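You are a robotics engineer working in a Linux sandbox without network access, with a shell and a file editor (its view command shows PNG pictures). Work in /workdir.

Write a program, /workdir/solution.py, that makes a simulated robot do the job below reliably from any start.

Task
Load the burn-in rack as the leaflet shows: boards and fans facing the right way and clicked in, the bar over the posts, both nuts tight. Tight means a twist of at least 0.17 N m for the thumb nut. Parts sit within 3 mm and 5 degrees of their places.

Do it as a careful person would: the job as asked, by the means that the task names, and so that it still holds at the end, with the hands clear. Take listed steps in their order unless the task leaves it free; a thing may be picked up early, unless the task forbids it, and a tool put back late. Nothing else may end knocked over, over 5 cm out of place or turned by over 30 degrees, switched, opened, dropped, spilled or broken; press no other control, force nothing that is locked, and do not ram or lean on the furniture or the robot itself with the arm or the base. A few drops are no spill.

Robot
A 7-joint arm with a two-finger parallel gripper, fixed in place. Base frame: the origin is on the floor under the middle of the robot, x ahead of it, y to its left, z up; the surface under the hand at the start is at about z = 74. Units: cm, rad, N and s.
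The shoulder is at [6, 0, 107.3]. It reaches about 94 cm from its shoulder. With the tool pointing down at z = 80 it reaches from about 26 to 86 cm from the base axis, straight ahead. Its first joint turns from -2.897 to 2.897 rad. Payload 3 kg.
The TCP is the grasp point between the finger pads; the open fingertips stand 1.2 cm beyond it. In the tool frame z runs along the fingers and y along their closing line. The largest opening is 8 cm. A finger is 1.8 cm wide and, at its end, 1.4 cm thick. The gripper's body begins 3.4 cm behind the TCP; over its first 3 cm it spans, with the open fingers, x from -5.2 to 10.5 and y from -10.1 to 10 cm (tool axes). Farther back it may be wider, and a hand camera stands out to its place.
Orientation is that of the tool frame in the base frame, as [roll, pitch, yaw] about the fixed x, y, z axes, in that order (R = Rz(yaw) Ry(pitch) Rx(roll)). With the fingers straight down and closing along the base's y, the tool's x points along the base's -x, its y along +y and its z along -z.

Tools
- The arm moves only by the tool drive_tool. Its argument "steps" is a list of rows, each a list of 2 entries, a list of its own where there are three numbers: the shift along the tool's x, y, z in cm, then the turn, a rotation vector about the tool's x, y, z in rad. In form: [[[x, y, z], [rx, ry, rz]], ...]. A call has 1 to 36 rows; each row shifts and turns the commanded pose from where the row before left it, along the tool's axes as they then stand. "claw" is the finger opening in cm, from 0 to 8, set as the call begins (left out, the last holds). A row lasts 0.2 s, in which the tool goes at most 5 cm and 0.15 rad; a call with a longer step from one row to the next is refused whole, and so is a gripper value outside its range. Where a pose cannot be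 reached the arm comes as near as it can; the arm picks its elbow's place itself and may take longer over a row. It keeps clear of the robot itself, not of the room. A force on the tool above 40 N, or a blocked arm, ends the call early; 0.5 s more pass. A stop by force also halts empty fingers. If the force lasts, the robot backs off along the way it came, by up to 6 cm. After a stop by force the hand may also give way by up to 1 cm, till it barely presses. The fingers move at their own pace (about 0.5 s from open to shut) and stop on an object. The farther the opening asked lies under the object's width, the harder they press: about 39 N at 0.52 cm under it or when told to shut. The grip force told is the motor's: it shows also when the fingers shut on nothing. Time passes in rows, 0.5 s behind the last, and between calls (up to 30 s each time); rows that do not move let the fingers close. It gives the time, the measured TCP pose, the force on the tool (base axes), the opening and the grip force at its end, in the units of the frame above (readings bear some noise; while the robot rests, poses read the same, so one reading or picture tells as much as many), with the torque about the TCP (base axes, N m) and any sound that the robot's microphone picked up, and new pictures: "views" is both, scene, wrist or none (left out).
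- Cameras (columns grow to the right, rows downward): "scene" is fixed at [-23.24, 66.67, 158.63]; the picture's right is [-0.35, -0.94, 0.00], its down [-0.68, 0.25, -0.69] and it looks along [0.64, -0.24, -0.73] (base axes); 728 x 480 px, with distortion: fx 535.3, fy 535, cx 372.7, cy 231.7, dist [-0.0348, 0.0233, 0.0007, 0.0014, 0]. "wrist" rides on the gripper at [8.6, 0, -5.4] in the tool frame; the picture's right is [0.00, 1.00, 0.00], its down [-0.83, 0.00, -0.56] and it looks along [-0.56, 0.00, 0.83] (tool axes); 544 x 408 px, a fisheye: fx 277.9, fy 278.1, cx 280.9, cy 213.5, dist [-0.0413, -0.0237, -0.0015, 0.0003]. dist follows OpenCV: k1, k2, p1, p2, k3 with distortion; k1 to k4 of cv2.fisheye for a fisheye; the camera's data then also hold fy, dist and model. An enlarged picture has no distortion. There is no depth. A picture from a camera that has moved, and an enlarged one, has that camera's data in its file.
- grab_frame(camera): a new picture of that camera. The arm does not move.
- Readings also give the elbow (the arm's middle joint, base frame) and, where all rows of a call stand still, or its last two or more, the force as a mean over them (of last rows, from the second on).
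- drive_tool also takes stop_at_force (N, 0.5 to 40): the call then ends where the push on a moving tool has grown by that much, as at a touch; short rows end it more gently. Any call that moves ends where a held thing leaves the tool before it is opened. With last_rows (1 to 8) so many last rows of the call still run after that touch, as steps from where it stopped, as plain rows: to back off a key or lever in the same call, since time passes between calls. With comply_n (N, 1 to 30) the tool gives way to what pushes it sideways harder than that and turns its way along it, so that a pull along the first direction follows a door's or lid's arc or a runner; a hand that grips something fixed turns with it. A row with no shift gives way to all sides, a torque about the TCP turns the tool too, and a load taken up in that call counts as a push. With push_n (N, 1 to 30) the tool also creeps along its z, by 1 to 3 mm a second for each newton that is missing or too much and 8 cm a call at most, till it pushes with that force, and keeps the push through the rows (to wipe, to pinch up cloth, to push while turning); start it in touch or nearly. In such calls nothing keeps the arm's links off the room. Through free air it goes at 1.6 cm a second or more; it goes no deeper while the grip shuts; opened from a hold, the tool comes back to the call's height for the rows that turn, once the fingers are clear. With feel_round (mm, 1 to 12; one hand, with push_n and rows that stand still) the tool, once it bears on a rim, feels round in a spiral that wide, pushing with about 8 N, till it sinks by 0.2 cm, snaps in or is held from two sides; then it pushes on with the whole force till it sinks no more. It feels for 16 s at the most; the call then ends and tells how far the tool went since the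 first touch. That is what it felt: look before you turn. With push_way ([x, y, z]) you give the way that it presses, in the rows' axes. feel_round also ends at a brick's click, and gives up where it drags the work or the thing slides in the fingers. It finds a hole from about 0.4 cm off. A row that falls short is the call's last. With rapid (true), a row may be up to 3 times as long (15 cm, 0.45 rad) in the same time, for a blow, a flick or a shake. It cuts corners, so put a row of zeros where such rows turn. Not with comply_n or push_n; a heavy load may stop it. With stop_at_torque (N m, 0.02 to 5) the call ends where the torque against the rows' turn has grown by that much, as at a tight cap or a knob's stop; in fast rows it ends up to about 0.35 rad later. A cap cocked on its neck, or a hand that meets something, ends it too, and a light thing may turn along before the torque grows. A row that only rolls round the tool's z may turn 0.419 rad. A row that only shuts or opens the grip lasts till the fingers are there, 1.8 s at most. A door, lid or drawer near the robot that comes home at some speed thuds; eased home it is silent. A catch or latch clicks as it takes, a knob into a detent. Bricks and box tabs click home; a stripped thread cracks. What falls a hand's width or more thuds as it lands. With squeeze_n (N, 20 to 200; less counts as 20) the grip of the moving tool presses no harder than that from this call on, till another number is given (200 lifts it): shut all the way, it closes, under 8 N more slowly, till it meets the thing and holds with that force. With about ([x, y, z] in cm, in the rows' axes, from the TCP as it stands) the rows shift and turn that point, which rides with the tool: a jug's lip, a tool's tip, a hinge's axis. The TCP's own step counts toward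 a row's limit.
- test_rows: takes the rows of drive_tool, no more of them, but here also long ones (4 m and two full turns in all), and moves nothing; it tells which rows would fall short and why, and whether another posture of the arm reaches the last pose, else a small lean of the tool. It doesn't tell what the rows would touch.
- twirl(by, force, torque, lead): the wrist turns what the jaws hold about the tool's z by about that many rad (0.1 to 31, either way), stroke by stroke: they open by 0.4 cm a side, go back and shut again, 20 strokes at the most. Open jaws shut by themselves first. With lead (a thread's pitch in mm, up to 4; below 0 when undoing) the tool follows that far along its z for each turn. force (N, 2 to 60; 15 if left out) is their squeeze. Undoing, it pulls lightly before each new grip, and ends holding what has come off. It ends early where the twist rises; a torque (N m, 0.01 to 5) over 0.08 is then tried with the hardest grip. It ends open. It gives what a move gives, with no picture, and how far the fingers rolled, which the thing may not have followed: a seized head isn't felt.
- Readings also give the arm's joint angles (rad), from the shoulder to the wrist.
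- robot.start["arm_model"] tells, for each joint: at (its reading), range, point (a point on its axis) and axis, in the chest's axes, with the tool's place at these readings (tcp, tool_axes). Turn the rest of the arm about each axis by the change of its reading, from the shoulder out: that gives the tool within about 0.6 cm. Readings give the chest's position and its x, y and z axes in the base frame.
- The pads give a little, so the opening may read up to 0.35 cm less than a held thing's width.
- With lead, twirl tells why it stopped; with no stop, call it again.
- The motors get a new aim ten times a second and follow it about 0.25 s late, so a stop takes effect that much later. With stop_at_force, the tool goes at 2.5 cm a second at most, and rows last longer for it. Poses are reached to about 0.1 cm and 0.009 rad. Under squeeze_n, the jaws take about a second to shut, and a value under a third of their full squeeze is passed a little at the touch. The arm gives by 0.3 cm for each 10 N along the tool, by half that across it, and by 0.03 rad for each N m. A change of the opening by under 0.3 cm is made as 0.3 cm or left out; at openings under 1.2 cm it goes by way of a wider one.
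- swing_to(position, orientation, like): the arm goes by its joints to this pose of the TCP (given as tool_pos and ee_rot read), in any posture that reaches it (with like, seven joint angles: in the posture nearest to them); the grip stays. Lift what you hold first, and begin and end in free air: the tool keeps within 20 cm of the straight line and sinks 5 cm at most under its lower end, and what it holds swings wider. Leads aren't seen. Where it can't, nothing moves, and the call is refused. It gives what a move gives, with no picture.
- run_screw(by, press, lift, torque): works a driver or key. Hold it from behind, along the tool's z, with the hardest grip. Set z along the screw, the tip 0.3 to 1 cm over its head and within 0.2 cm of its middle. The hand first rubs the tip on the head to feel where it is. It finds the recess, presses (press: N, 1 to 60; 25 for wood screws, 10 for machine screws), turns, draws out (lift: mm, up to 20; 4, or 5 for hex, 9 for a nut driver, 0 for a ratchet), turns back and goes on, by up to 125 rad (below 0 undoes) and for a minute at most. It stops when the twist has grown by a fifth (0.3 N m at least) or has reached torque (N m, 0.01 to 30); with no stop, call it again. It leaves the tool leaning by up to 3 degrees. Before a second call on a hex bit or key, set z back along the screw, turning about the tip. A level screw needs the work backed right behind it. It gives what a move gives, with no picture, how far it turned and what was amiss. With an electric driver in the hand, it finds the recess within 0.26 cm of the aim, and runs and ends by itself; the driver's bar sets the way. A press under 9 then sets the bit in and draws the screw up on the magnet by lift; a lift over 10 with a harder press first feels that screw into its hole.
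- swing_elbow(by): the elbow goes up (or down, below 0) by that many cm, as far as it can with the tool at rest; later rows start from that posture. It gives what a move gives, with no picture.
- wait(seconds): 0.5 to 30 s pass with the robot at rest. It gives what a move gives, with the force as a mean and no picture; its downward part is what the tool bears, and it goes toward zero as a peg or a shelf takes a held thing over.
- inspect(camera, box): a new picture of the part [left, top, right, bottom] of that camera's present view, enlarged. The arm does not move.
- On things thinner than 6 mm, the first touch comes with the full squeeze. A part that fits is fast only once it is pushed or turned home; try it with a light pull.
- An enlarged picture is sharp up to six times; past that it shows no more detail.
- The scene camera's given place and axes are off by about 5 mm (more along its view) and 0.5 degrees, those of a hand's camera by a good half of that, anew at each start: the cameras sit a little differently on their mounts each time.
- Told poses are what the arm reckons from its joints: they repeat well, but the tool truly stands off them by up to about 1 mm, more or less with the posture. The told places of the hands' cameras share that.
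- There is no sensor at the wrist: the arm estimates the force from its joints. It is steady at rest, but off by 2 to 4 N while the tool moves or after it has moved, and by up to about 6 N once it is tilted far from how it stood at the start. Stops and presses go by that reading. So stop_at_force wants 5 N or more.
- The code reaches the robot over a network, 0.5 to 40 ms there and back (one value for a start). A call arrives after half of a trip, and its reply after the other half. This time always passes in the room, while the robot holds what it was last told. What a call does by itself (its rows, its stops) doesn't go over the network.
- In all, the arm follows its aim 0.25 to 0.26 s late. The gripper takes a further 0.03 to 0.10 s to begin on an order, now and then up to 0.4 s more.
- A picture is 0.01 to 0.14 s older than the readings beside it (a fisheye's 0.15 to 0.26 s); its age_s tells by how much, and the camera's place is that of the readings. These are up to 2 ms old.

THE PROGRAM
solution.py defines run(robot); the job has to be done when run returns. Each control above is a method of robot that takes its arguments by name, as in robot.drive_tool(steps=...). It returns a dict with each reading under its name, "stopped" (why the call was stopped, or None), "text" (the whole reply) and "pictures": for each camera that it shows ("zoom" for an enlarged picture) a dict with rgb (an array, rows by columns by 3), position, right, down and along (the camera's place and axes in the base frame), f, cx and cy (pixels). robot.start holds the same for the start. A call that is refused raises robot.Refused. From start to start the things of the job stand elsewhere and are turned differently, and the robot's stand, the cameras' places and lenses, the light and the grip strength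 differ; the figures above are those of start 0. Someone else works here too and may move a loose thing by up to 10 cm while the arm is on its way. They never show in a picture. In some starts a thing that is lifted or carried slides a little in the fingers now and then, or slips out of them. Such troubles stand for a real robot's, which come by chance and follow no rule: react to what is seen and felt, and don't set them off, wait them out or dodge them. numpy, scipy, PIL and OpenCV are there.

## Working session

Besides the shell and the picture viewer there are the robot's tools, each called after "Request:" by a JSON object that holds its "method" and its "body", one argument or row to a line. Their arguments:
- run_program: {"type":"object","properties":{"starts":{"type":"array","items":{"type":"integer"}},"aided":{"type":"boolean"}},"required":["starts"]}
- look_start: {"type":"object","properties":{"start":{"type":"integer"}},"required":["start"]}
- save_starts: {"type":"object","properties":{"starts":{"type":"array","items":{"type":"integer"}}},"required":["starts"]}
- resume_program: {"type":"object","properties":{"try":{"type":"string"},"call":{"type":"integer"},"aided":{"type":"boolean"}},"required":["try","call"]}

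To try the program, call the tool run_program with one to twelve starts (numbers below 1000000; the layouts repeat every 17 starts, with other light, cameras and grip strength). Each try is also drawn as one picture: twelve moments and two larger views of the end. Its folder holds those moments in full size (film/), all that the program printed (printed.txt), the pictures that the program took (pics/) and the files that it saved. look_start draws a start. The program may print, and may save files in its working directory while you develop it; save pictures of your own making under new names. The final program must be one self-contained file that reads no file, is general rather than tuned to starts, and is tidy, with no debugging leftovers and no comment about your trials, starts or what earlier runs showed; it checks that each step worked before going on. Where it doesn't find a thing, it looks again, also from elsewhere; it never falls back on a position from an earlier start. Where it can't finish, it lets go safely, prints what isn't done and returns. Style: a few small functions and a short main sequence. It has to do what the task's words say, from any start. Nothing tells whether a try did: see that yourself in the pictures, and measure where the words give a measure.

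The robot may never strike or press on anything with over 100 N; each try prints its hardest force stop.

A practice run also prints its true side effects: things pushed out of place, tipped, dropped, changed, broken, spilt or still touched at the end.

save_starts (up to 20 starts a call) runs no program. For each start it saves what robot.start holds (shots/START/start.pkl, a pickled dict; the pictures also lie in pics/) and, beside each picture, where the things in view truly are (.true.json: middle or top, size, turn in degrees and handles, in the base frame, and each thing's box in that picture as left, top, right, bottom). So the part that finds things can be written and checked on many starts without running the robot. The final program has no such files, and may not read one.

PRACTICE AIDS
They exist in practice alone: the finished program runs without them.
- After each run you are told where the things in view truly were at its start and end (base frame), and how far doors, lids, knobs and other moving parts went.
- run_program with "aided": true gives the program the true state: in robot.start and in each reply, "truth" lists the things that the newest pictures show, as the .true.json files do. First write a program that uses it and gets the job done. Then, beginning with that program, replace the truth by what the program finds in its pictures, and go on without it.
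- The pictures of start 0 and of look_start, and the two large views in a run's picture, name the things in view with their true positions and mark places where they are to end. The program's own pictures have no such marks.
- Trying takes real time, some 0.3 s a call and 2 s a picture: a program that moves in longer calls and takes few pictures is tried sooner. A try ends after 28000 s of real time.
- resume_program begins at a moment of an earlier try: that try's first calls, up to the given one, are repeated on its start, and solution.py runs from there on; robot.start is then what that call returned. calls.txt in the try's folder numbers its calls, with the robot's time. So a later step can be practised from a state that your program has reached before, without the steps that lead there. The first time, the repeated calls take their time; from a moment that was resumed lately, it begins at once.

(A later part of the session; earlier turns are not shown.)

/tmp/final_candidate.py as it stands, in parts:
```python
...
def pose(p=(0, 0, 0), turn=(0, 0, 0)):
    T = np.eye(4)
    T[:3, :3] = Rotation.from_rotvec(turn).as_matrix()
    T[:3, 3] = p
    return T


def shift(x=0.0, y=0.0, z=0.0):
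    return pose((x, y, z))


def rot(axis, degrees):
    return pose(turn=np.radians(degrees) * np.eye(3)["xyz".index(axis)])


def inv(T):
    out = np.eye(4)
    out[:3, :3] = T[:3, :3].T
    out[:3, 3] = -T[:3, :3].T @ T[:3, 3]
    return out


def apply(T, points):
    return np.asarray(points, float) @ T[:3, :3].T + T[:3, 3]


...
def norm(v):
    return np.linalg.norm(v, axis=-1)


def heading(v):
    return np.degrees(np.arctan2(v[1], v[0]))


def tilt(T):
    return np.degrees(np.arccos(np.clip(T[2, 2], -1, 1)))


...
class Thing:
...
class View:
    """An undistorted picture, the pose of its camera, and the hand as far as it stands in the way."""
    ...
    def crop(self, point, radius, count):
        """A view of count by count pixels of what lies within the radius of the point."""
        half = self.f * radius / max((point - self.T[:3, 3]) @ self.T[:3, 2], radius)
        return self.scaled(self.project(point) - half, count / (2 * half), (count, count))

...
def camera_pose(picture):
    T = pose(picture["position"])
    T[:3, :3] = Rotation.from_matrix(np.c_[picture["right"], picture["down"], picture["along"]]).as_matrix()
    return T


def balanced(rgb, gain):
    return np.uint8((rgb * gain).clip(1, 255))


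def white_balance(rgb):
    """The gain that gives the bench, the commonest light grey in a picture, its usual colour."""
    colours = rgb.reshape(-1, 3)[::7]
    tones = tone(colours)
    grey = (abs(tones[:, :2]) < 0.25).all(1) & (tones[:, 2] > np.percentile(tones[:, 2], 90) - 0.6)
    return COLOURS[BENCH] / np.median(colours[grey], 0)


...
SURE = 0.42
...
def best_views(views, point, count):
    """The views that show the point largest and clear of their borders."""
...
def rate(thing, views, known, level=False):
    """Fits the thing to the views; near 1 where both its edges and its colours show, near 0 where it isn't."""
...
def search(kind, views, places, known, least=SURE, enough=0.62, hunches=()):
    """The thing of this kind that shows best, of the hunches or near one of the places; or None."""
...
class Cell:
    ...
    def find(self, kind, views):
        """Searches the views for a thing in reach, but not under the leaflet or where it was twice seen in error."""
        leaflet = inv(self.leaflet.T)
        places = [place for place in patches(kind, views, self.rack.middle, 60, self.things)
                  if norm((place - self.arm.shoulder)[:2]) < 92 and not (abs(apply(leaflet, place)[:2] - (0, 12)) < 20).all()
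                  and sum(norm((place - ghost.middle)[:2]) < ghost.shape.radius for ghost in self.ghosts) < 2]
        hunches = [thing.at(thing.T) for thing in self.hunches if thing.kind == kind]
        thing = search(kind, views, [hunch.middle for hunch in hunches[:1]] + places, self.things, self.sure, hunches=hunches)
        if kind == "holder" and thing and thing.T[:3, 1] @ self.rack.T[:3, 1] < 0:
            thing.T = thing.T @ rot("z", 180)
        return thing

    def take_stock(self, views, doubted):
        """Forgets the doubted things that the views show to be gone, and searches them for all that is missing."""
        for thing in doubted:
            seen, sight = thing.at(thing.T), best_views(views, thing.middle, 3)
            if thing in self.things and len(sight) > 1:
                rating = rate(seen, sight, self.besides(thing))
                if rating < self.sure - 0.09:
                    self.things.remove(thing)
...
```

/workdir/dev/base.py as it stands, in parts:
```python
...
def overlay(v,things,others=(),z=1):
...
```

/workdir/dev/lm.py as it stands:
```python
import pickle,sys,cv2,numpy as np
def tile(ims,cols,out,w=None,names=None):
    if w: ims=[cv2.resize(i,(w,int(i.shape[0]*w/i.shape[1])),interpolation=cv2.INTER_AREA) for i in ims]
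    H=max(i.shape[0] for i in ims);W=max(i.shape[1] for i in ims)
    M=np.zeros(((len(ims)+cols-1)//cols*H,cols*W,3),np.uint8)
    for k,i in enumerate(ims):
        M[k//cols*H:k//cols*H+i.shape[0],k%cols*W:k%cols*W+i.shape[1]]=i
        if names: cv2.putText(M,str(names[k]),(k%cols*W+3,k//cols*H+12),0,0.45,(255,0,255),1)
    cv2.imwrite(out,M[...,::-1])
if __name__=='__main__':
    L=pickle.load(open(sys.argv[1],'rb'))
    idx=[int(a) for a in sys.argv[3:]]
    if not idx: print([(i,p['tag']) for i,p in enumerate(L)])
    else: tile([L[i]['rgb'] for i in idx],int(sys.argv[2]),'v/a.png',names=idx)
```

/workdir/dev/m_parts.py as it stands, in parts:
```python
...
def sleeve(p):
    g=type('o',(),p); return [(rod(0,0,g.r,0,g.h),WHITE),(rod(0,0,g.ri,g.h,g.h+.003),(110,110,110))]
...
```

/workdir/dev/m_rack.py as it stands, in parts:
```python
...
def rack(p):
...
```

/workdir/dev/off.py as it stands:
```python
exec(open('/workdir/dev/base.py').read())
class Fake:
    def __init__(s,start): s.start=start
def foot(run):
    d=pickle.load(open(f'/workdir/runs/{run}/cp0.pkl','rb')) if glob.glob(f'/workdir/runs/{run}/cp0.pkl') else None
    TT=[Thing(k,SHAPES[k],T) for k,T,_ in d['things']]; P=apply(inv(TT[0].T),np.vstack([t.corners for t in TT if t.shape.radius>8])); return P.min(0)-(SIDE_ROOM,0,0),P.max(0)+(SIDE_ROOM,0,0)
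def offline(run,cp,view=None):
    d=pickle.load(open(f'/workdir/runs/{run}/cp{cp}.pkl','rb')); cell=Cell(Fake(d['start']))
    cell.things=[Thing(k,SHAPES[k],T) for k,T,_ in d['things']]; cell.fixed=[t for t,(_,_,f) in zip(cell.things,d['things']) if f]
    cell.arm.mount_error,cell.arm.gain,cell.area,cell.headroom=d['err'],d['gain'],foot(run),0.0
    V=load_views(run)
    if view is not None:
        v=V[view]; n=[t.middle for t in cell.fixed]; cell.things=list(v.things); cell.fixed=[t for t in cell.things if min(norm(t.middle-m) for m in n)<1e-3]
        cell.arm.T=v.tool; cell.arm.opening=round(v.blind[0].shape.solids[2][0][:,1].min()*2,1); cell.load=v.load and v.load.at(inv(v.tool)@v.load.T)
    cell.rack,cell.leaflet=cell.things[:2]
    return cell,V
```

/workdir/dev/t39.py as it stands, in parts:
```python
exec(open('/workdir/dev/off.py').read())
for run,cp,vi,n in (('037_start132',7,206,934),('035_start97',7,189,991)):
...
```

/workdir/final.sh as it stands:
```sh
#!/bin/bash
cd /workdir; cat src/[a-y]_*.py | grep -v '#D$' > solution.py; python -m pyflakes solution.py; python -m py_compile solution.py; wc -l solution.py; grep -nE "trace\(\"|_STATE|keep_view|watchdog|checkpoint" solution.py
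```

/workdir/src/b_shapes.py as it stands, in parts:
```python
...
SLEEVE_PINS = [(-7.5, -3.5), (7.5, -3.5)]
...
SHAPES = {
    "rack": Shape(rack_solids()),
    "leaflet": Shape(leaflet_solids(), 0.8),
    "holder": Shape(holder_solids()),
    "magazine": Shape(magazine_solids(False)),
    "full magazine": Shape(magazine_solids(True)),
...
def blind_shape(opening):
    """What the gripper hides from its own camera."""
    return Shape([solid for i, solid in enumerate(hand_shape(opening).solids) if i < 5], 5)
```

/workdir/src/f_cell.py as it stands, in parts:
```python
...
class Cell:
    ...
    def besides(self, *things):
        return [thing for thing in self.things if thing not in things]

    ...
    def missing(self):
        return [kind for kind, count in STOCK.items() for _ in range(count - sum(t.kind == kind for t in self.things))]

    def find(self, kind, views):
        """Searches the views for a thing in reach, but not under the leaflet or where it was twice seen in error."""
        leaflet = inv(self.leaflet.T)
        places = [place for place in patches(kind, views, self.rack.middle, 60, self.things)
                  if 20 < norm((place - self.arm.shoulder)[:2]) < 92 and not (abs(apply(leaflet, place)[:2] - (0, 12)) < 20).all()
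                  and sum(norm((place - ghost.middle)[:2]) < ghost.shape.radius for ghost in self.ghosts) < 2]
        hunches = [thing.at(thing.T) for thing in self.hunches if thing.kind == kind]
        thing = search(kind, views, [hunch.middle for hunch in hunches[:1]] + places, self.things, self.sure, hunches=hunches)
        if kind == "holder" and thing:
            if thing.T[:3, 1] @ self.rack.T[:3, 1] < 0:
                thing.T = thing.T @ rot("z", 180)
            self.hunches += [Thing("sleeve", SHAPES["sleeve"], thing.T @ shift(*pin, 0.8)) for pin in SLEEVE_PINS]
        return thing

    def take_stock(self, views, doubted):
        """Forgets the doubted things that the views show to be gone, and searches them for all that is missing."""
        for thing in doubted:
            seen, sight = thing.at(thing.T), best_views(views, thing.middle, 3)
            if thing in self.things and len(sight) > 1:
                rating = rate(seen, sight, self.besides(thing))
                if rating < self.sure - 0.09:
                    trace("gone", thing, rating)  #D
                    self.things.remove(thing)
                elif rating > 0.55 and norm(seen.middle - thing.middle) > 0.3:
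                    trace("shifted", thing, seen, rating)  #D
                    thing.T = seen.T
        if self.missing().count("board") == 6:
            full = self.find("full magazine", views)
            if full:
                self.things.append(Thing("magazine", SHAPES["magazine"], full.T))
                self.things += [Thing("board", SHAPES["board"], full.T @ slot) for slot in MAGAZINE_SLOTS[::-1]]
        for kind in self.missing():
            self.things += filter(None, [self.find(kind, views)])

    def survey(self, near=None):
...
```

```bash
cd /workdir && cat > dev/t40.py <<'E'
import os,sys
os.environ['OMP_NUM_THREADS']=os.environ['OPENBLAS_NUM_THREADS']='1'
src=sys.argv[1]
exec(open('/workdir/dev/off.py').read().replace("exec(open('/workdir/dev/base.py').read())","exec(open('/workdir/dev/base.py').read().replace('/workdir/src',src))"))
cv2.setNumThreads(1)
cell,V=offline('042_start155',0)
V=V[8:14]; W=[]
gain=white_balance(cv2.imread('/workdir/runs/040_start155/pics/006_zoom.png')[...,::-1])
for v,n in zip(V,'035 040 044 048 053 057'.split()):
    d=json.load(open(f'/workdir/runs/040_start155/pics/{n}_zoom.json')); raw=cv2.imread(f'/workdir/runs/040_start155/pics/{n}_zoom.png')[...,::-1]
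    T=camera_pose(d)@pose((0.16,0.14,0.08),np.radians((0,0.01,-0.04)))
    W.append(View(balanced(raw,gain),d['f'],(d['cx'],d['cy']),T,[Thing('hand',blind_shape(8.0),T@inv(v.T)@v.tool)]))
cell.things=cell.things[:2]; cell.fixed=list(cell.things)
t=time.time(); cell.take_stock(W,[]); print(time.time()-t, cell.missing())
for x in cell.things[9:]: print(x.kind,x.middle,round(tilt(x.T)))
E
(python dev/t40.py /tmp/src_bak12_pre > /tmp/o1 2>&1 & python dev/t40.py /workdir/src > /tmp/o2 2>&1; wait); echo OLD; cut -c1-170 /tmp/o1; echo NEW; cut -c1-170 /tmp/o2
```

```text
OLD
search full magazine ['0.75@20,59/0', '0.38@20,58/1']
search holder ['0.54@62,17/1', '0.52@62,17/1', '0.34@12,16/0', '0.28@20,-0/2', '0.27@12,16/0']
search guide ['0.91@73,28/0', '0.91@73,28/0', '0.88@73,28/180', '0.88@73,28/180', '0.75@73,28/180', '0.75@73,28/180']
search guide ['0.79@51,10/0', '0.79@51,10/0', '0.75@51,10/180', '0.75@51,10/180', '0.73@51,10/180', '0.73@51,10/180']
search fan ['0.70@62,23/1', '0.44@62,23/1', '0.23@64,20/91', '0.19@67,16/91', '0.18@67,15/91']
search fan ['0.66@68,16/0', '0.36@68,16/1']
search bar ['0.63@36,32/0']
search nut ['0.75@60,13/1', '0.65@60,13/43', '0.51@60,13/87']
search nut ['0.61@59,18/1', '0.48@59,19/44', '0.43@58,18/87']
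search sleeve ['0.56@64,9/1', '0.56@64,9/1', '0.27@9,7/91', '0.25@35,7/0', '0.25@35,7/0']
search sleeve ['0.35@11,6/79', '0.30@11,6/100', '0.27@9,7/91', '0.26@11,6/83', '0.25@35,7/0']
68.00326108932495 ['sleeve']
holder [62.15 16.9  75.12] 1
guide [73.42 28.11 76.04] 0
guide [51.04 10.39 75.99] 0
fan [61.9  22.99 78.14] 1
fan [68.11 15.7  78.15] 0
bar [36.   31.68 76.7 ] 0
nut [60.23 13.27 75.46] 1
nut [58.57 18.44 75.46] 1
sleeve [64.38  8.87 78.16] 1
NEW
search full magazine ['0.75@20,59/0', '0.38@20,58/1']
search holder ['0.54@62,17/1', '0.52@62,17/1']
search guide ['0.91@73,28/0', '0.91@73,28/0', '0.88@73,28/180', '0.88@73,28/180', '0.75@73,28/180', '0.75@73,28/180']
search guide ['0.79@51,10/0', '0.79@51,10/0', '0.75@51,10/180', '0.75@51,10/180', '0.73@51,10/180', '0.73@51,10/180']
search fan ['0.70@62,23/1', '0.44@62,23/1', '0.23@64,20/91', '0.19@67,16/91', '0.18@67,15/91']
search fan ['0.66@68,16/0', '0.36@68,16/1']
search bar ['0.63@36,32/0']
search nut ['0.75@60,13/1', '0.65@60,13/43', '0.51@60,13/87']
search nut ['0.61@59,18/1', '0.48@59,19/44', '0.43@58,18/87']
search sleeve ['0.56@64,9/1', '0.56@64,9/1', '0.56@64,9/1', '0.45@55,20/2', '0.25@35,7/0']
search sleeve ['0.45@55,20/2', '0.25@35,7/0', '0.25@35,7/0', '0.25@69,49/88', '0.19@28,1/90']
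71.66715407371521 []
holder [62.15 16.9  75.12] 1
guide [73.42 28.11 76.04] 0
guide [51.04 10.39 75.99] 0
fan [61.9  22.99 78.14] 1
fan [68.11 15.7  78.15] 0
bar [36.   31.68 76.7 ] 0
nut [60.23 13.27 75.46] 1
nut [58.57 18.44 75.46] 1
sleeve [64.38  8.87 78.16] 1
sleeve [54.53 20.23 78.24] 2
```

```bash
cd /workdir && grep -E "search (sleeve|holder)|surveyed|TROUBLE|gone" runs/037_start137/log.txt | cut -c1-200 | head -20; cat runs/037_start137/printed.txt | head; python - <<'E'
exec(open('/workdir/dev/off.py').read())
cell,V=offline('037_start137',0)
for t in cell.things:
    if t.kind in('sleeve','holder','leaflet','rack'): print(t.kind,t.middle,round(tilt(t.T)),round(heading(t.T[:3,0])))
holder=[t for t in cell.things if t.kind=='holder'][0]
print([apply(holder.T,(*p,4)) for p in SLEEVE_PINS])
ims=[]
for t in cell.things:
    if t.kind=='sleeve':
        for v in best_views(V[8:14],t.middle,3):
            c=v.crop(t.middle,8,160); ims.append(cv2.resize(overlay(c,[t],cell.besides(t),2),(400,400))[...,::-1])
cv2.imwrite('/workdir/v/p137.png',np.vstack([np.hstack((ims[i:i+3]+[ims[0]*0]*3)[:3]) for i in range(0,len(ims),3)]))
# all earlier surveys: sleeves that were not on a pin
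import os
for f in sorted(glob.glob('/workdir/runs/03[0-7]_*/cp0.pkl')):
    d=pickle.load(open(f,'rb')); TT=[Thing(k,SHAPES[k],T) for k,T,_ in d['things']]; H=[t for t in TT if t.kind=='holder']
    if not H: print(f,'no holder'); continue
    for t in TT:
        if t.kind in('sleeve','nut','fan'):
            l=apply(inv(H[0].T),t.middle)
            if abs(l[0])>10 or abs(l[1])>6.5 or tilt(t.T)>20: print(f.split('/')[3],t.kind,t.middle,round(tilt(t.T)))
E
```

```text
82s c42 v14 search holder [0.57@63,28/0 0.57@63,28/0 0.34@15,17/2 0.21@19,4/0]
325s c42 v14 search sleeve [0.58@-10,24/0 0.57@66,20/0 0.57@66,20/0 0.53@-10,24/0 0.49@-9,24/0]
362s c42 v14 search sleeve [0.57@66,20/0 0.57@66,20/0 0.35@50,36/90 0.35@65,60/90 0.26@70,64/90]
362s c42 v14 surveyed [magazine<[17.33 60.27 74.67] yaw -123.4 tilt 0.2> board<[21.59 66.76 79.29] yaw -123.3 tilt 3.8> board<[19.78 64.01 79.3 ] yaw -123.3 tilt 3.8> board<[17.96 61.25 79.31] yaw -12
502s c176 v37 TROUBLE injected
526s c188 v40 surveyed [board<[17.63 44.56 74.59] yaw -90.4 tilt 86.1>] missing []
1070s c558 v108 TROUBLE injected
1128s c571 v111 surveyed [board<[37.58 34.98 74.63] yaw -121.0 tilt 83.0>] missing []
1432s c719 v136 TROUBLE injected
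1461s c734 v139 surveyed [fan<[61.86 42.77 77.43] yaw -45.6 tilt 0.2>] missing []
1762s c882 v167 TROUBLE injected
1779s c897 v170 search sleeve [0.82@65,20/0 0.00@33,58/0 0.00@33,58/0 0.00@33,58/0 0.00@33,58/0]
1779s c897 v170 surveyed [sleeve<[64.9  19.71 78.28] yaw 7.9 tilt 0.1>] missing []
1945s c972 v184 search sleeve [0.15@-14,21/4 0.15@-14,20/90 0.07@-15,20/83 0.06@-15,21/77 0.00@-7,25/90]
1996s c985 v187 search sleeve [0.40@5,23/90 0.35@-6,47/91 0.33@7,7/90 0.31@17,15/90 0.29@4,8/95]
1996s c985 v187 surveyed [sleeve<[ 5.22 22.98 74.72] yaw 89.5 tilt 90.2>] missing []
2046s c998 v191 search sleeve [0.36@9,23/90 0.33@9,23/76 0.33@9,23/88 0.32@9,23/87 0.32@9,23/82]
2113s c1003 v192 TROUBLE the sleeve is no longer where it was
2187s c1016 v196 search sleeve [0.19@12,22/88 0.19@12,23/83 0.19@12,23/87 0.18@13,23/88 0.18@12,23/88]
2270s c1028 v199 search sleeve [0.49@26,30/90 0.34@4,8/91 0.31@26,30/88 0.27@2,8/95 0.27@7,7/91]
Setback with a board: injected.
Setback with a board: injected.
Setback with a fan: injected.
Setback with a sleeve: injected.
Setback with a sleeve: the sleeve is no longer where it was.
A nut is tight, at 0.34 N m.
A nut is tight, at 0.35 N m.
The rack is loaded.
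rack [41.78 48.83 79.12] 0 -45
leaflet [52.13 76.27 86.69] 1 -55
holder [62.99 28.16 75.21] 0 -44
sleeve [-10.21  23.79  77.44] 0 0
sleeve [65.9  20.39 78.27] 0 0
[array([55.18, 30.91, 78.07]), array([65.9 , 20.42, 78.07])]
030_start18 nut [74.59 34.3  74.71] 3
030_start20 nut [77.34 16.45 74.69] 2
030_start26 fan [72.86 30.19 75.22] 89
030_start26 nut [81.86 17.55 74.73] 1
030_start32 fan [70.56 42.46 75.62] 97
030_start32 nut [60.47 37.45 74.97] 48
030_start33 fan [60.16 55.34 75.12] 90
031_start34 nut [82.58 28.86 74.77] 2
031_start35 nut [74.62 34.47 74.76] 4
031_start37 nut [77.08 16.53 74.8 ] 3
031_start42 nut [ 63.84 -26.77  74.86] 3
031_start43 fan [72.89 30.11 75.3 ] 90
031_start43 nut [81.91 17.54 74.8 ] 2
031_start46 nut [ 68.5  -36.23  74.83] 2
031_start47 nut [68.81 28.39 74.77] 2
031_start48 nut [85.9  19.86 74.73] 6
031_start49 fan [70.4  42.49 75.73] 98
031_start49 nut [60.26 37.42 75.03] 49
031_start50 fan [60.49 55.28 75.27] 90
032_start51 nut [82.63 28.96 74.73] 0
032_start52 nut [74.73 34.67 74.64] 1
032_start64 nut [68.7  28.07 74.76] 2
032_start65 nut [85.97 19.94 74.75] 8
032_start66 fan [70.92 42.17 75.74] 97
032_start66 nut [60.67 37.1  75.03] 49
032_start67 fan [60.47 55.22 75.23] 91
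033_start68 nut [82.88 28.65 74.71] 1
033_start71 nut [77.09 16.37 74.81] 2
033_start76 nut [ 63.86 -26.83  74.82] 2
033_start77 fan [72.93 30.02 75.28] 90
033_start77 nut [81.84 17.35 74.84] 2
033_start80 nut [ 68.54 -36.26  74.62] 3
033_start81 nut [68.84 28.3  74.64] 2
033_start81 sleeve [87.05 37.54 74.63] 90
033_start83 fan [70.38 42.47 75.62] 97
033_start83 nut [60.31 37.43 74.89] 48
033_start84 fan [60.24 55.11 75.13] 90
034_start100 fan [70.54 42.65 75.75] 97
034_start100 nut [60.47 37.64 75.11] 47
034_start85 nut [82.69 29.   74.44] 3
034_start86 nut [74.8  34.29 74.69] 2
034_start88 nut [77.07 16.55 74.65] 2
034_start93 nut [ 63.89 -26.83  74.75] 3
034_start94 fan [72.83 30.07 75.18] 91
034_start94 nut [81.76 17.43 74.71] 2
034_start98 nut [68.82 28.1  74.77] 2
034_start99 nut [86.07 19.8  74.76] 6
035_start101 fan [60.39 55.47 75.24] 90
035_start102 nut [82.56 28.59 74.72] 2
035_start105 nut [77.2  16.55 74.82] 2
035_start115 nut [68.89 28.22 74.62] 2
035_start116 nut [85.83 20.06 74.73] 8
035_start117 fan [70.65 42.21 75.48] 97
035_start117 nut [60.54 37.23 74.9 ] 47
035_start97 nut [ 68.53 -36.52  74.76] 3
037_start131 nut [ 68.41 -36.26  74.73] 1
037_start132 nut [68.84 28.26 74.73] 2
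037_start133 nut [85.95 20.06 74.68] 8
037_start134 fan [70.58 42.39 75.75] 97
037_start134 nut [60.39 37.29 75.02] 49
037_start135 fan [60.26 55.33 75.14] 90
037_start136 nut [82.59 28.65 74.68] 0
037_start137 nut [74.54 34.35 74.78] 2
037_start137 sleeve [-10.21  23.79  77.44] 0
037_start139 nut [77.13 16.34 74.76] 3
037_start144 nut [ 63.92 -26.83  74.71] 2
037_start145 fan [72.81 30.2  75.15] 90
037_start145 nut [81.83 17.55 74.72] 2
```

View /workdir/v/p137.png

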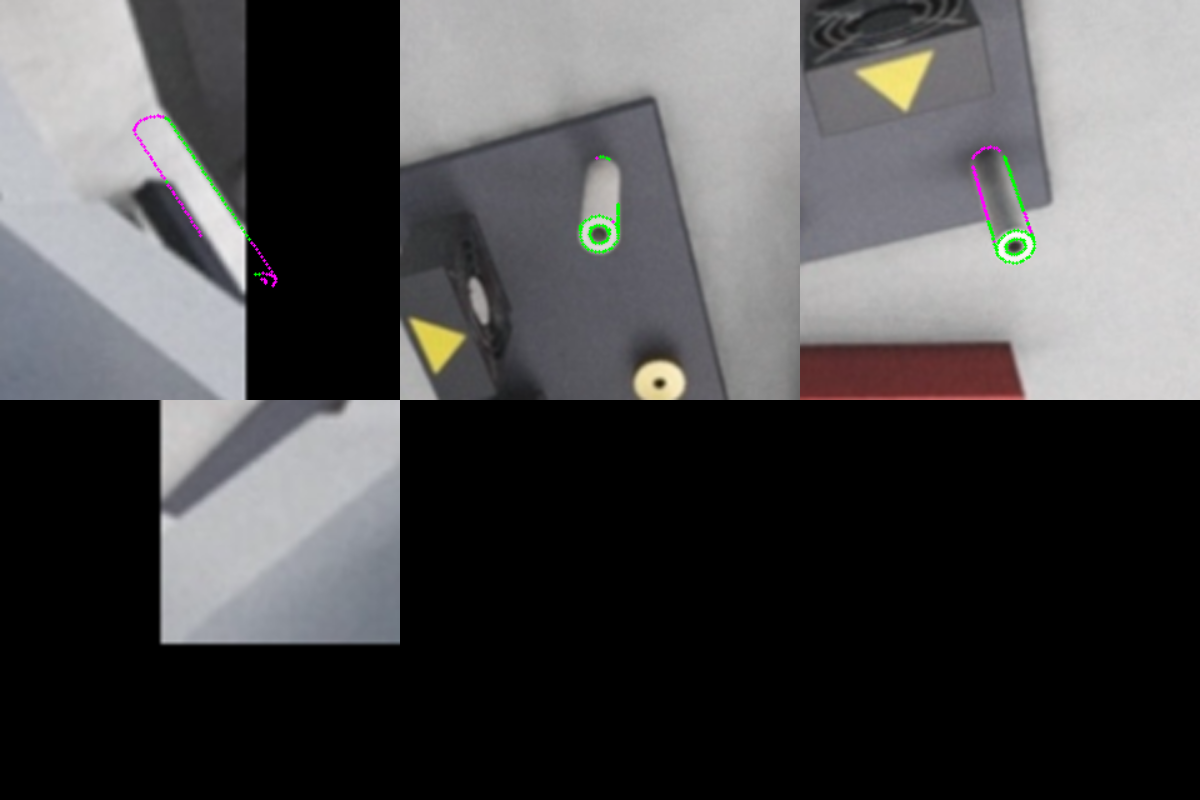

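```bash
cd /workdir && python - <<'E'
p='src/f_cell.py'; s=open(p).read()
s=s.replace("if 20 < norm((place - self.arm.shoulder)[:2]) < 92 and not (abs(apply(leaflet, place)[:2] - (0, 12)) < 20).all()\n",
 "if norm(place[:2]) > 28 and norm((place - self.arm.shoulder)[:2]) < 92\n                  and not (abs(apply(leaflet, place)[:2] - (0, 12)) < 20).all()\n",1)
s=s.replace('''        if kind == "holder" and thing:
            if thing.T[:3, 1] @ self.rack.T[:3, 1] < 0:
                thing.T = thing.T @ rot("z", 180)
            self.hunches += [Thing("sleeve", SHAPES["sleeve"], thing.T @ shift(*pin, 0.8)) for pin in SLEEVE_PINS]
        return thing
''','''        if kind == "holder" and thing and thing.T[:3, 1] @ self.rack.T[:3, 1] < 0:
            thing.T = thing.T @ rot("z", 180)
        return thing

    def find_on_pin(self, views):
        """Searches the holder's pins for a sleeve; a faint sign counts there, as its pale sides hardly show."""
        sleeves = [Thing("sleeve", SHAPES["sleeve"], thing.T @ shift(*pin, 0.8))
                   for thing in self.things if thing.kind == "holder" for pin in SLEEVE_PINS]
        in_view = [sleeve for sleeve in sleeves if best_views(views, sleeve.middle, 1)]
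        return search("sleeve", views, [], self.things, SURE - 0.07, hunches=in_view)
''',1)
a="            self.things += filter(None, [self.find(kind, views)])\n"
assert s.count(a)==1
s=s.replace(a,'''            on_pin = kind == "sleeve" and self.area is None and self.find_on_pin(views)
            self.things += filter(None, [on_pin or self.find(kind, views)])
''',1)
open(p,'w').write(s)
E
cat > dev/t42.py <<'E'
import os,sys
os.environ['OMP_NUM_THREADS']=os.environ['OPENBLAS_NUM_THREADS']='1'
exec(open('/workdir/dev/off.py').read())
cv2.setNumThreads(1)
def trace(*a): out.append(str(a[2:]))
for run in sys.argv[1:]:
    try: cell,V=offline(run,0)
    except Exception as e: print(run,'skip',repr(e)[:60]); continue
    old=[t for t in cell.things if t.kind=='sleeve']; cell.things=cell.besides(*old); out=[]
    for _ in range(2):
        t=cell.find_on_pin(V[8:14])
        if t: cell.things.append(t); out.append(f'-> off {min(norm(t.middle-o.middle) for o in old):.2f}')
        else: out.append('-> none')
    # empty pins, late in the job
    holder=[t for t in cell.things if t.kind=='holder'][0]; late=[v for v in V if v.load is None and sum(x.kind=='sleeve' and abs(apply(inv(cell.rack.T),x.middle)[:2]).max()<14 for x in v.things)==2]
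    e=[]
    for pin in SLEEVE_PINS:
        h=Thing('sleeve',SHAPES['sleeve'],holder.T@shift(*pin,0.8)); sight=best_views(late,h.middle,2)
        if sight: e.append(round(rate(h,sight,sight[0].things),2))
    print(run,*out,'empty:',*e,flush=True)
E
(python dev/t42.py 033_start81 037_start137 042_start155 030_start33 034_start85 035_start115 > /tmp/o1 2>&1 & python dev/t42.py 032_start64 034_start98 037_start132 031_start47 037_start135 035_start101 > /tmp/o2 2>&1; wait); cat /tmp/o1 /tmp/o2; ./final.sh 2>/dev/null; python dev/lint.py; diff /tmp/final_candidate.py solution.py
```

```text
033_start81 (['0.90@88,16/0', '0.83@76,25/0'],) -> off 14.98 (['0.83@76,25/0', '-0.41@88,16/1'],) -> off 0.01 empty:
037_start137 (['0.57@66,20/0', '0.43@55,31/1'],) -> off 0.02 (['0.43@55,31/1', '-0.72@66,20/1'],) -> off 15.02 empty: -0.32 0.0
042_start155 (['0.52@64,9/1', '0.44@54,20/2'],) -> off 0.00 (['0.44@54,20/2', '-0.81@64,9/1'],) -> off 0.13 empty:
030_start33 (['0.53@68,23/1', '0.49@59,35/1'],) -> off 0.10 (['0.49@59,35/1', '-0.84@68,23/2'],) -> off 0.06 empty:
034_start85 (['0.66@69,27/0', '0.48@58,37/1'],) -> off 0.03 (['0.48@58,37/1', '-0.45@69,27/1'],) -> off 0.05 empty: -0.29 -0.31
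035_start115 (['0.88@76,25/0', '0.75@88,16/0'],) -> off 0.02 (['0.75@88,16/0', '-0.39@76,25/0'],) -> off 0.01 empty: -0.25 -0.31
032_start64 (['0.89@87,16/0', '0.84@75,25/0'],) -> off 0.01 (['0.84@75,25/0', '-0.40@87,16/0'],) -> off 0.00 empty: -0.3 -0.25
034_start98 (['0.89@88,16/0', '0.87@76,25/0'],) -> off 0.02 (['0.87@76,25/0', '-0.42@88,16/1'],) -> off 0.01 empty: -0.27 -0.34
037_start132 (['0.90@76,25/1', '0.76@88,16/0'],) -> off 0.01 (['0.76@88,16/0', '-0.37@76,25/0'],) -> off 0.01 empty: -0.27 0.0
031_start47 (['0.86@75,25/1', '0.52@87,16/1'],) -> off 0.08 (['0.52@87,16/1', '-0.42@76,25/1'],) -> off 0.03 empty: -0.32
037_start135 (['0.67@68,23/1', '0.51@59,35/2'],) -> off 0.09 (['0.51@59,35/2', '-0.77@68,24/1'],) -> off 0.15 empty: -0.32 -0.22
035_start101 (['0.57@69,24/1', '0.53@59,36/1'],) -> off 0.06 (['0.53@59,36/1', '-0.81@68,24/1'],) -> off 0.02 empty: -0.3
1876 solution.py
unused []
undefined set()
unused local search_leaflet {'row'}
unread attrs set()
longest [(38, '__init__'), (31, 'move_on'), (29, 'low_way'), (29, 'fit'), (27, '__init__'), (26, 'plan'), (25, 'scatter'), (23, 'tighten')]
183a184
> SLEEVE_PINS = [(-7.5, -3.5), (7.5, -3.5)]
197,198c198,199
<     for side in (-1, 1):
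<         solids += [(rod(7.5 * side, -3.5, 0.27, 0.8, 2.3, 8), STEEL)] + fan_pocket((4.8 * side, 3.8), 0.8, 1.3, SLATE)
---
>     for side, pin in zip((-1, 1), SLEEVE_PINS):
>         solids += [(rod(*pin, 0.27, 0.8, 2.3, 8), STEEL)] + fan_pocket((4.8 * side, 3.8), 0.8, 1.3, SLATE)
1031c1032
<         self.sure = SURE
---
>         self.sure = SURE + 0.08  # The first round of looks accepts only what shows clearly.
1217c1218,1219
<                   if norm((place - self.arm.shoulder)[:2]) < 92 and not (abs(apply(leaflet, place)[:2] - (0, 12)) < 20).all()
---
>                   if norm(place[:2]) > 28 and norm((place - self.arm.shoulder)[:2]) < 92
>                   and not (abs(apply(leaflet, place)[:2] - (0, 12)) < 20).all()
1224a1227,1233
>     def find_on_pin(self, views):
>         """Searches the holder's pins for a sleeve; a faint sign counts there, as its pale sides hardly show."""
>         sleeves = [Thing("sleeve", SHAPES["sleeve"], thing.T @ shift(*pin, 0.8))
>                    for thing in self.things if thing.kind == "holder" for pin in SLEEVE_PINS]
>         in_view = [sleeve for sleeve in sleeves if best_views(views, sleeve.middle, 1)]
>         return search("sleeve", views, [], self.things, SURE - 0.07, hunches=in_view)
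> 
1241c1250,1251
<             self.things += filter(None, [self.find(kind, views)])
---
>             on_pin = kind == "sleeve" and self.area is None and self.find_on_pin(views)
>             self.things += filter(None, [on_pin or self.find(kind, views)])
1250a1261
>             self.sure = min(self.sure, SURE)
```

```bash
cd /workdir && python - <<'E'
p='src/f_cell.py'; s=open(p).read()
s=s.replace("a faint sign counts there, as its pale sides hardly show.","even a faint sign of one counts there.",1)
s=s.replace("self.things, SURE - 0.07, hunches=in_view)","self.things, least=0.25, hunches=in_view)",1)
s=s.replace('"""Searches the views for a thing in reach, but not under the leaflet or where it was twice seen in error."""','"""Searches the views for a thing in reach; not on the robot\'s stand, under the leaflet or where twice misseen."""',1)
open(p,'w').write(s)
E
./final.sh 2>/dev/null; python dev/lint.py; python dev/t42.py 042_start155; sed -n 1212,1268p solution.py; cp solution.py /tmp/final_candidate2.py; cp -r src /tmp/src_bak12; md5sum solution.py
```

```text
1876 solution.py
unused []
undefined set()
unused local search_leaflet {'row'}
unread attrs set()
longest [(38, '__init__'), (31, 'move_on'), (29, 'low_way'), (29, 'fit'), (27, '__init__'), (26, 'plan'), (25, 'scatter'), (23, 'tighten')]
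042_start155 (['0.52@64,9/1', '0.44@54,20/2'],) -> off 0.00 (['0.44@54,20/2', '-0.81@64,9/1'],) -> off 0.13 empty:
        return [kind for kind, count in STOCK.items() for _ in range(count - sum(t.kind == kind for t in self.things))]

    def find(self, kind, views):
        """Searches the views for a thing in reach; not on the robot's stand, under the leaflet or where twice misseen."""
        leaflet = inv(self.leaflet.T)
        places = [place for place in patches(kind, views, self.rack.middle, 60, self.things)
                  if norm(place[:2]) > 28 and norm((place - self.arm.shoulder)[:2]) < 92
                  and not (abs(apply(leaflet, place)[:2] - (0, 12)) < 20).all()
                  and sum(norm((place - ghost.middle)[:2]) < ghost.shape.radius for ghost in self.ghosts) < 2]
        hunches = [thing.at(thing.T) for thing in self.hunches if thing.kind == kind]
        thing = search(kind, views, [hunch.middle for hunch in hunches[:1]] + places, self.things, self.sure, hunches=hunches)
        if kind == "holder" and thing and thing.T[:3, 1] @ self.rack.T[:3, 1] < 0:
            thing.T = thing.T @ rot("z", 180)
        return thing

    def find_on_pin(self, views):
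        """Searches the holder's pins for a sleeve; even a faint sign of one counts there."""
        sleeves = [Thing("sleeve", SHAPES["sleeve"], thing.T @ shift(*pin, 0.8))
                   for thing in self.things if thing.kind == "holder" for pin in SLEEVE_PINS]
        in_view = [sleeve for sleeve in sleeves if best_views(views, sleeve.middle, 1)]
        return search("sleeve", views, [], self.things, least=0.25, hunches=in_view)

    def take_stock(self, views, doubted):
        """Forgets the doubted things that the views show to be gone, and searches them for all that is missing."""
        for thing in doubted:
            seen, sight = thing.at(thing.T), best_views(views, thing.middle, 3)
            if thing in self.things and len(sight) > 1:
                rating = rate(seen, sight, self.besides(thing))
                if rating < self.sure - 0.09:
                    self.things.remove(thing)
                elif rating > 0.55 and norm(seen.middle - thing.middle) > 0.3:
                    thing.T = seen.T
        if self.missing().count("board") == 6:
            full = self.find("full magazine", views)
            if full:
                self.things.append(Thing("magazine", SHAPES["magazine"], full.T))
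                self.things += [Thing("board", SHAPES["board"], full.T @ slot) for slot in MAGAZINE_SLOTS[::-1]]
        for kind in self.missing():
            on_pin = kind == "sleeve" and self.area is None and self.find_on_pin(views)
            self.things += filter(None, [on_pin or self.find(kind, views)])

    def survey(self, near=None):
        """Finds the loose things from above, first near a place; while some are missing, looks from elsewhere."""
        self.headroom, views, doubted = 13.0, [], self.besides(*self.fixed)
        rounds = [[(apply(self.rack.T, (x, y, 1)), 40, 27, 2) for x, y in stations] for stations in STATIONS]
        for stations in ([[((*near[:2], BENCH_Z + 2), 30, 17, 3)]] if near is not None else []) + rounds:
            for point, distance, radius, count in stations:
                views += self.watch(Thing("place", WRIST, pose(point)), distance, radius, count)
            self.take_stock(views, doubted)
            self.sure = min(self.sure, SURE)
            if not self.missing() or not views:
                break
        self.headroom = 0.0
        if not views:
            raise Trouble("the hand cannot get a sight of the bench")
        if self.area is None:
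            large = apply(inv(self.rack.T), np.vstack([thing.corners for thing in self.things if thing.shape.radius > 8]))
439026ec50ab104e62dbcd1e277efb93  solution.py
```

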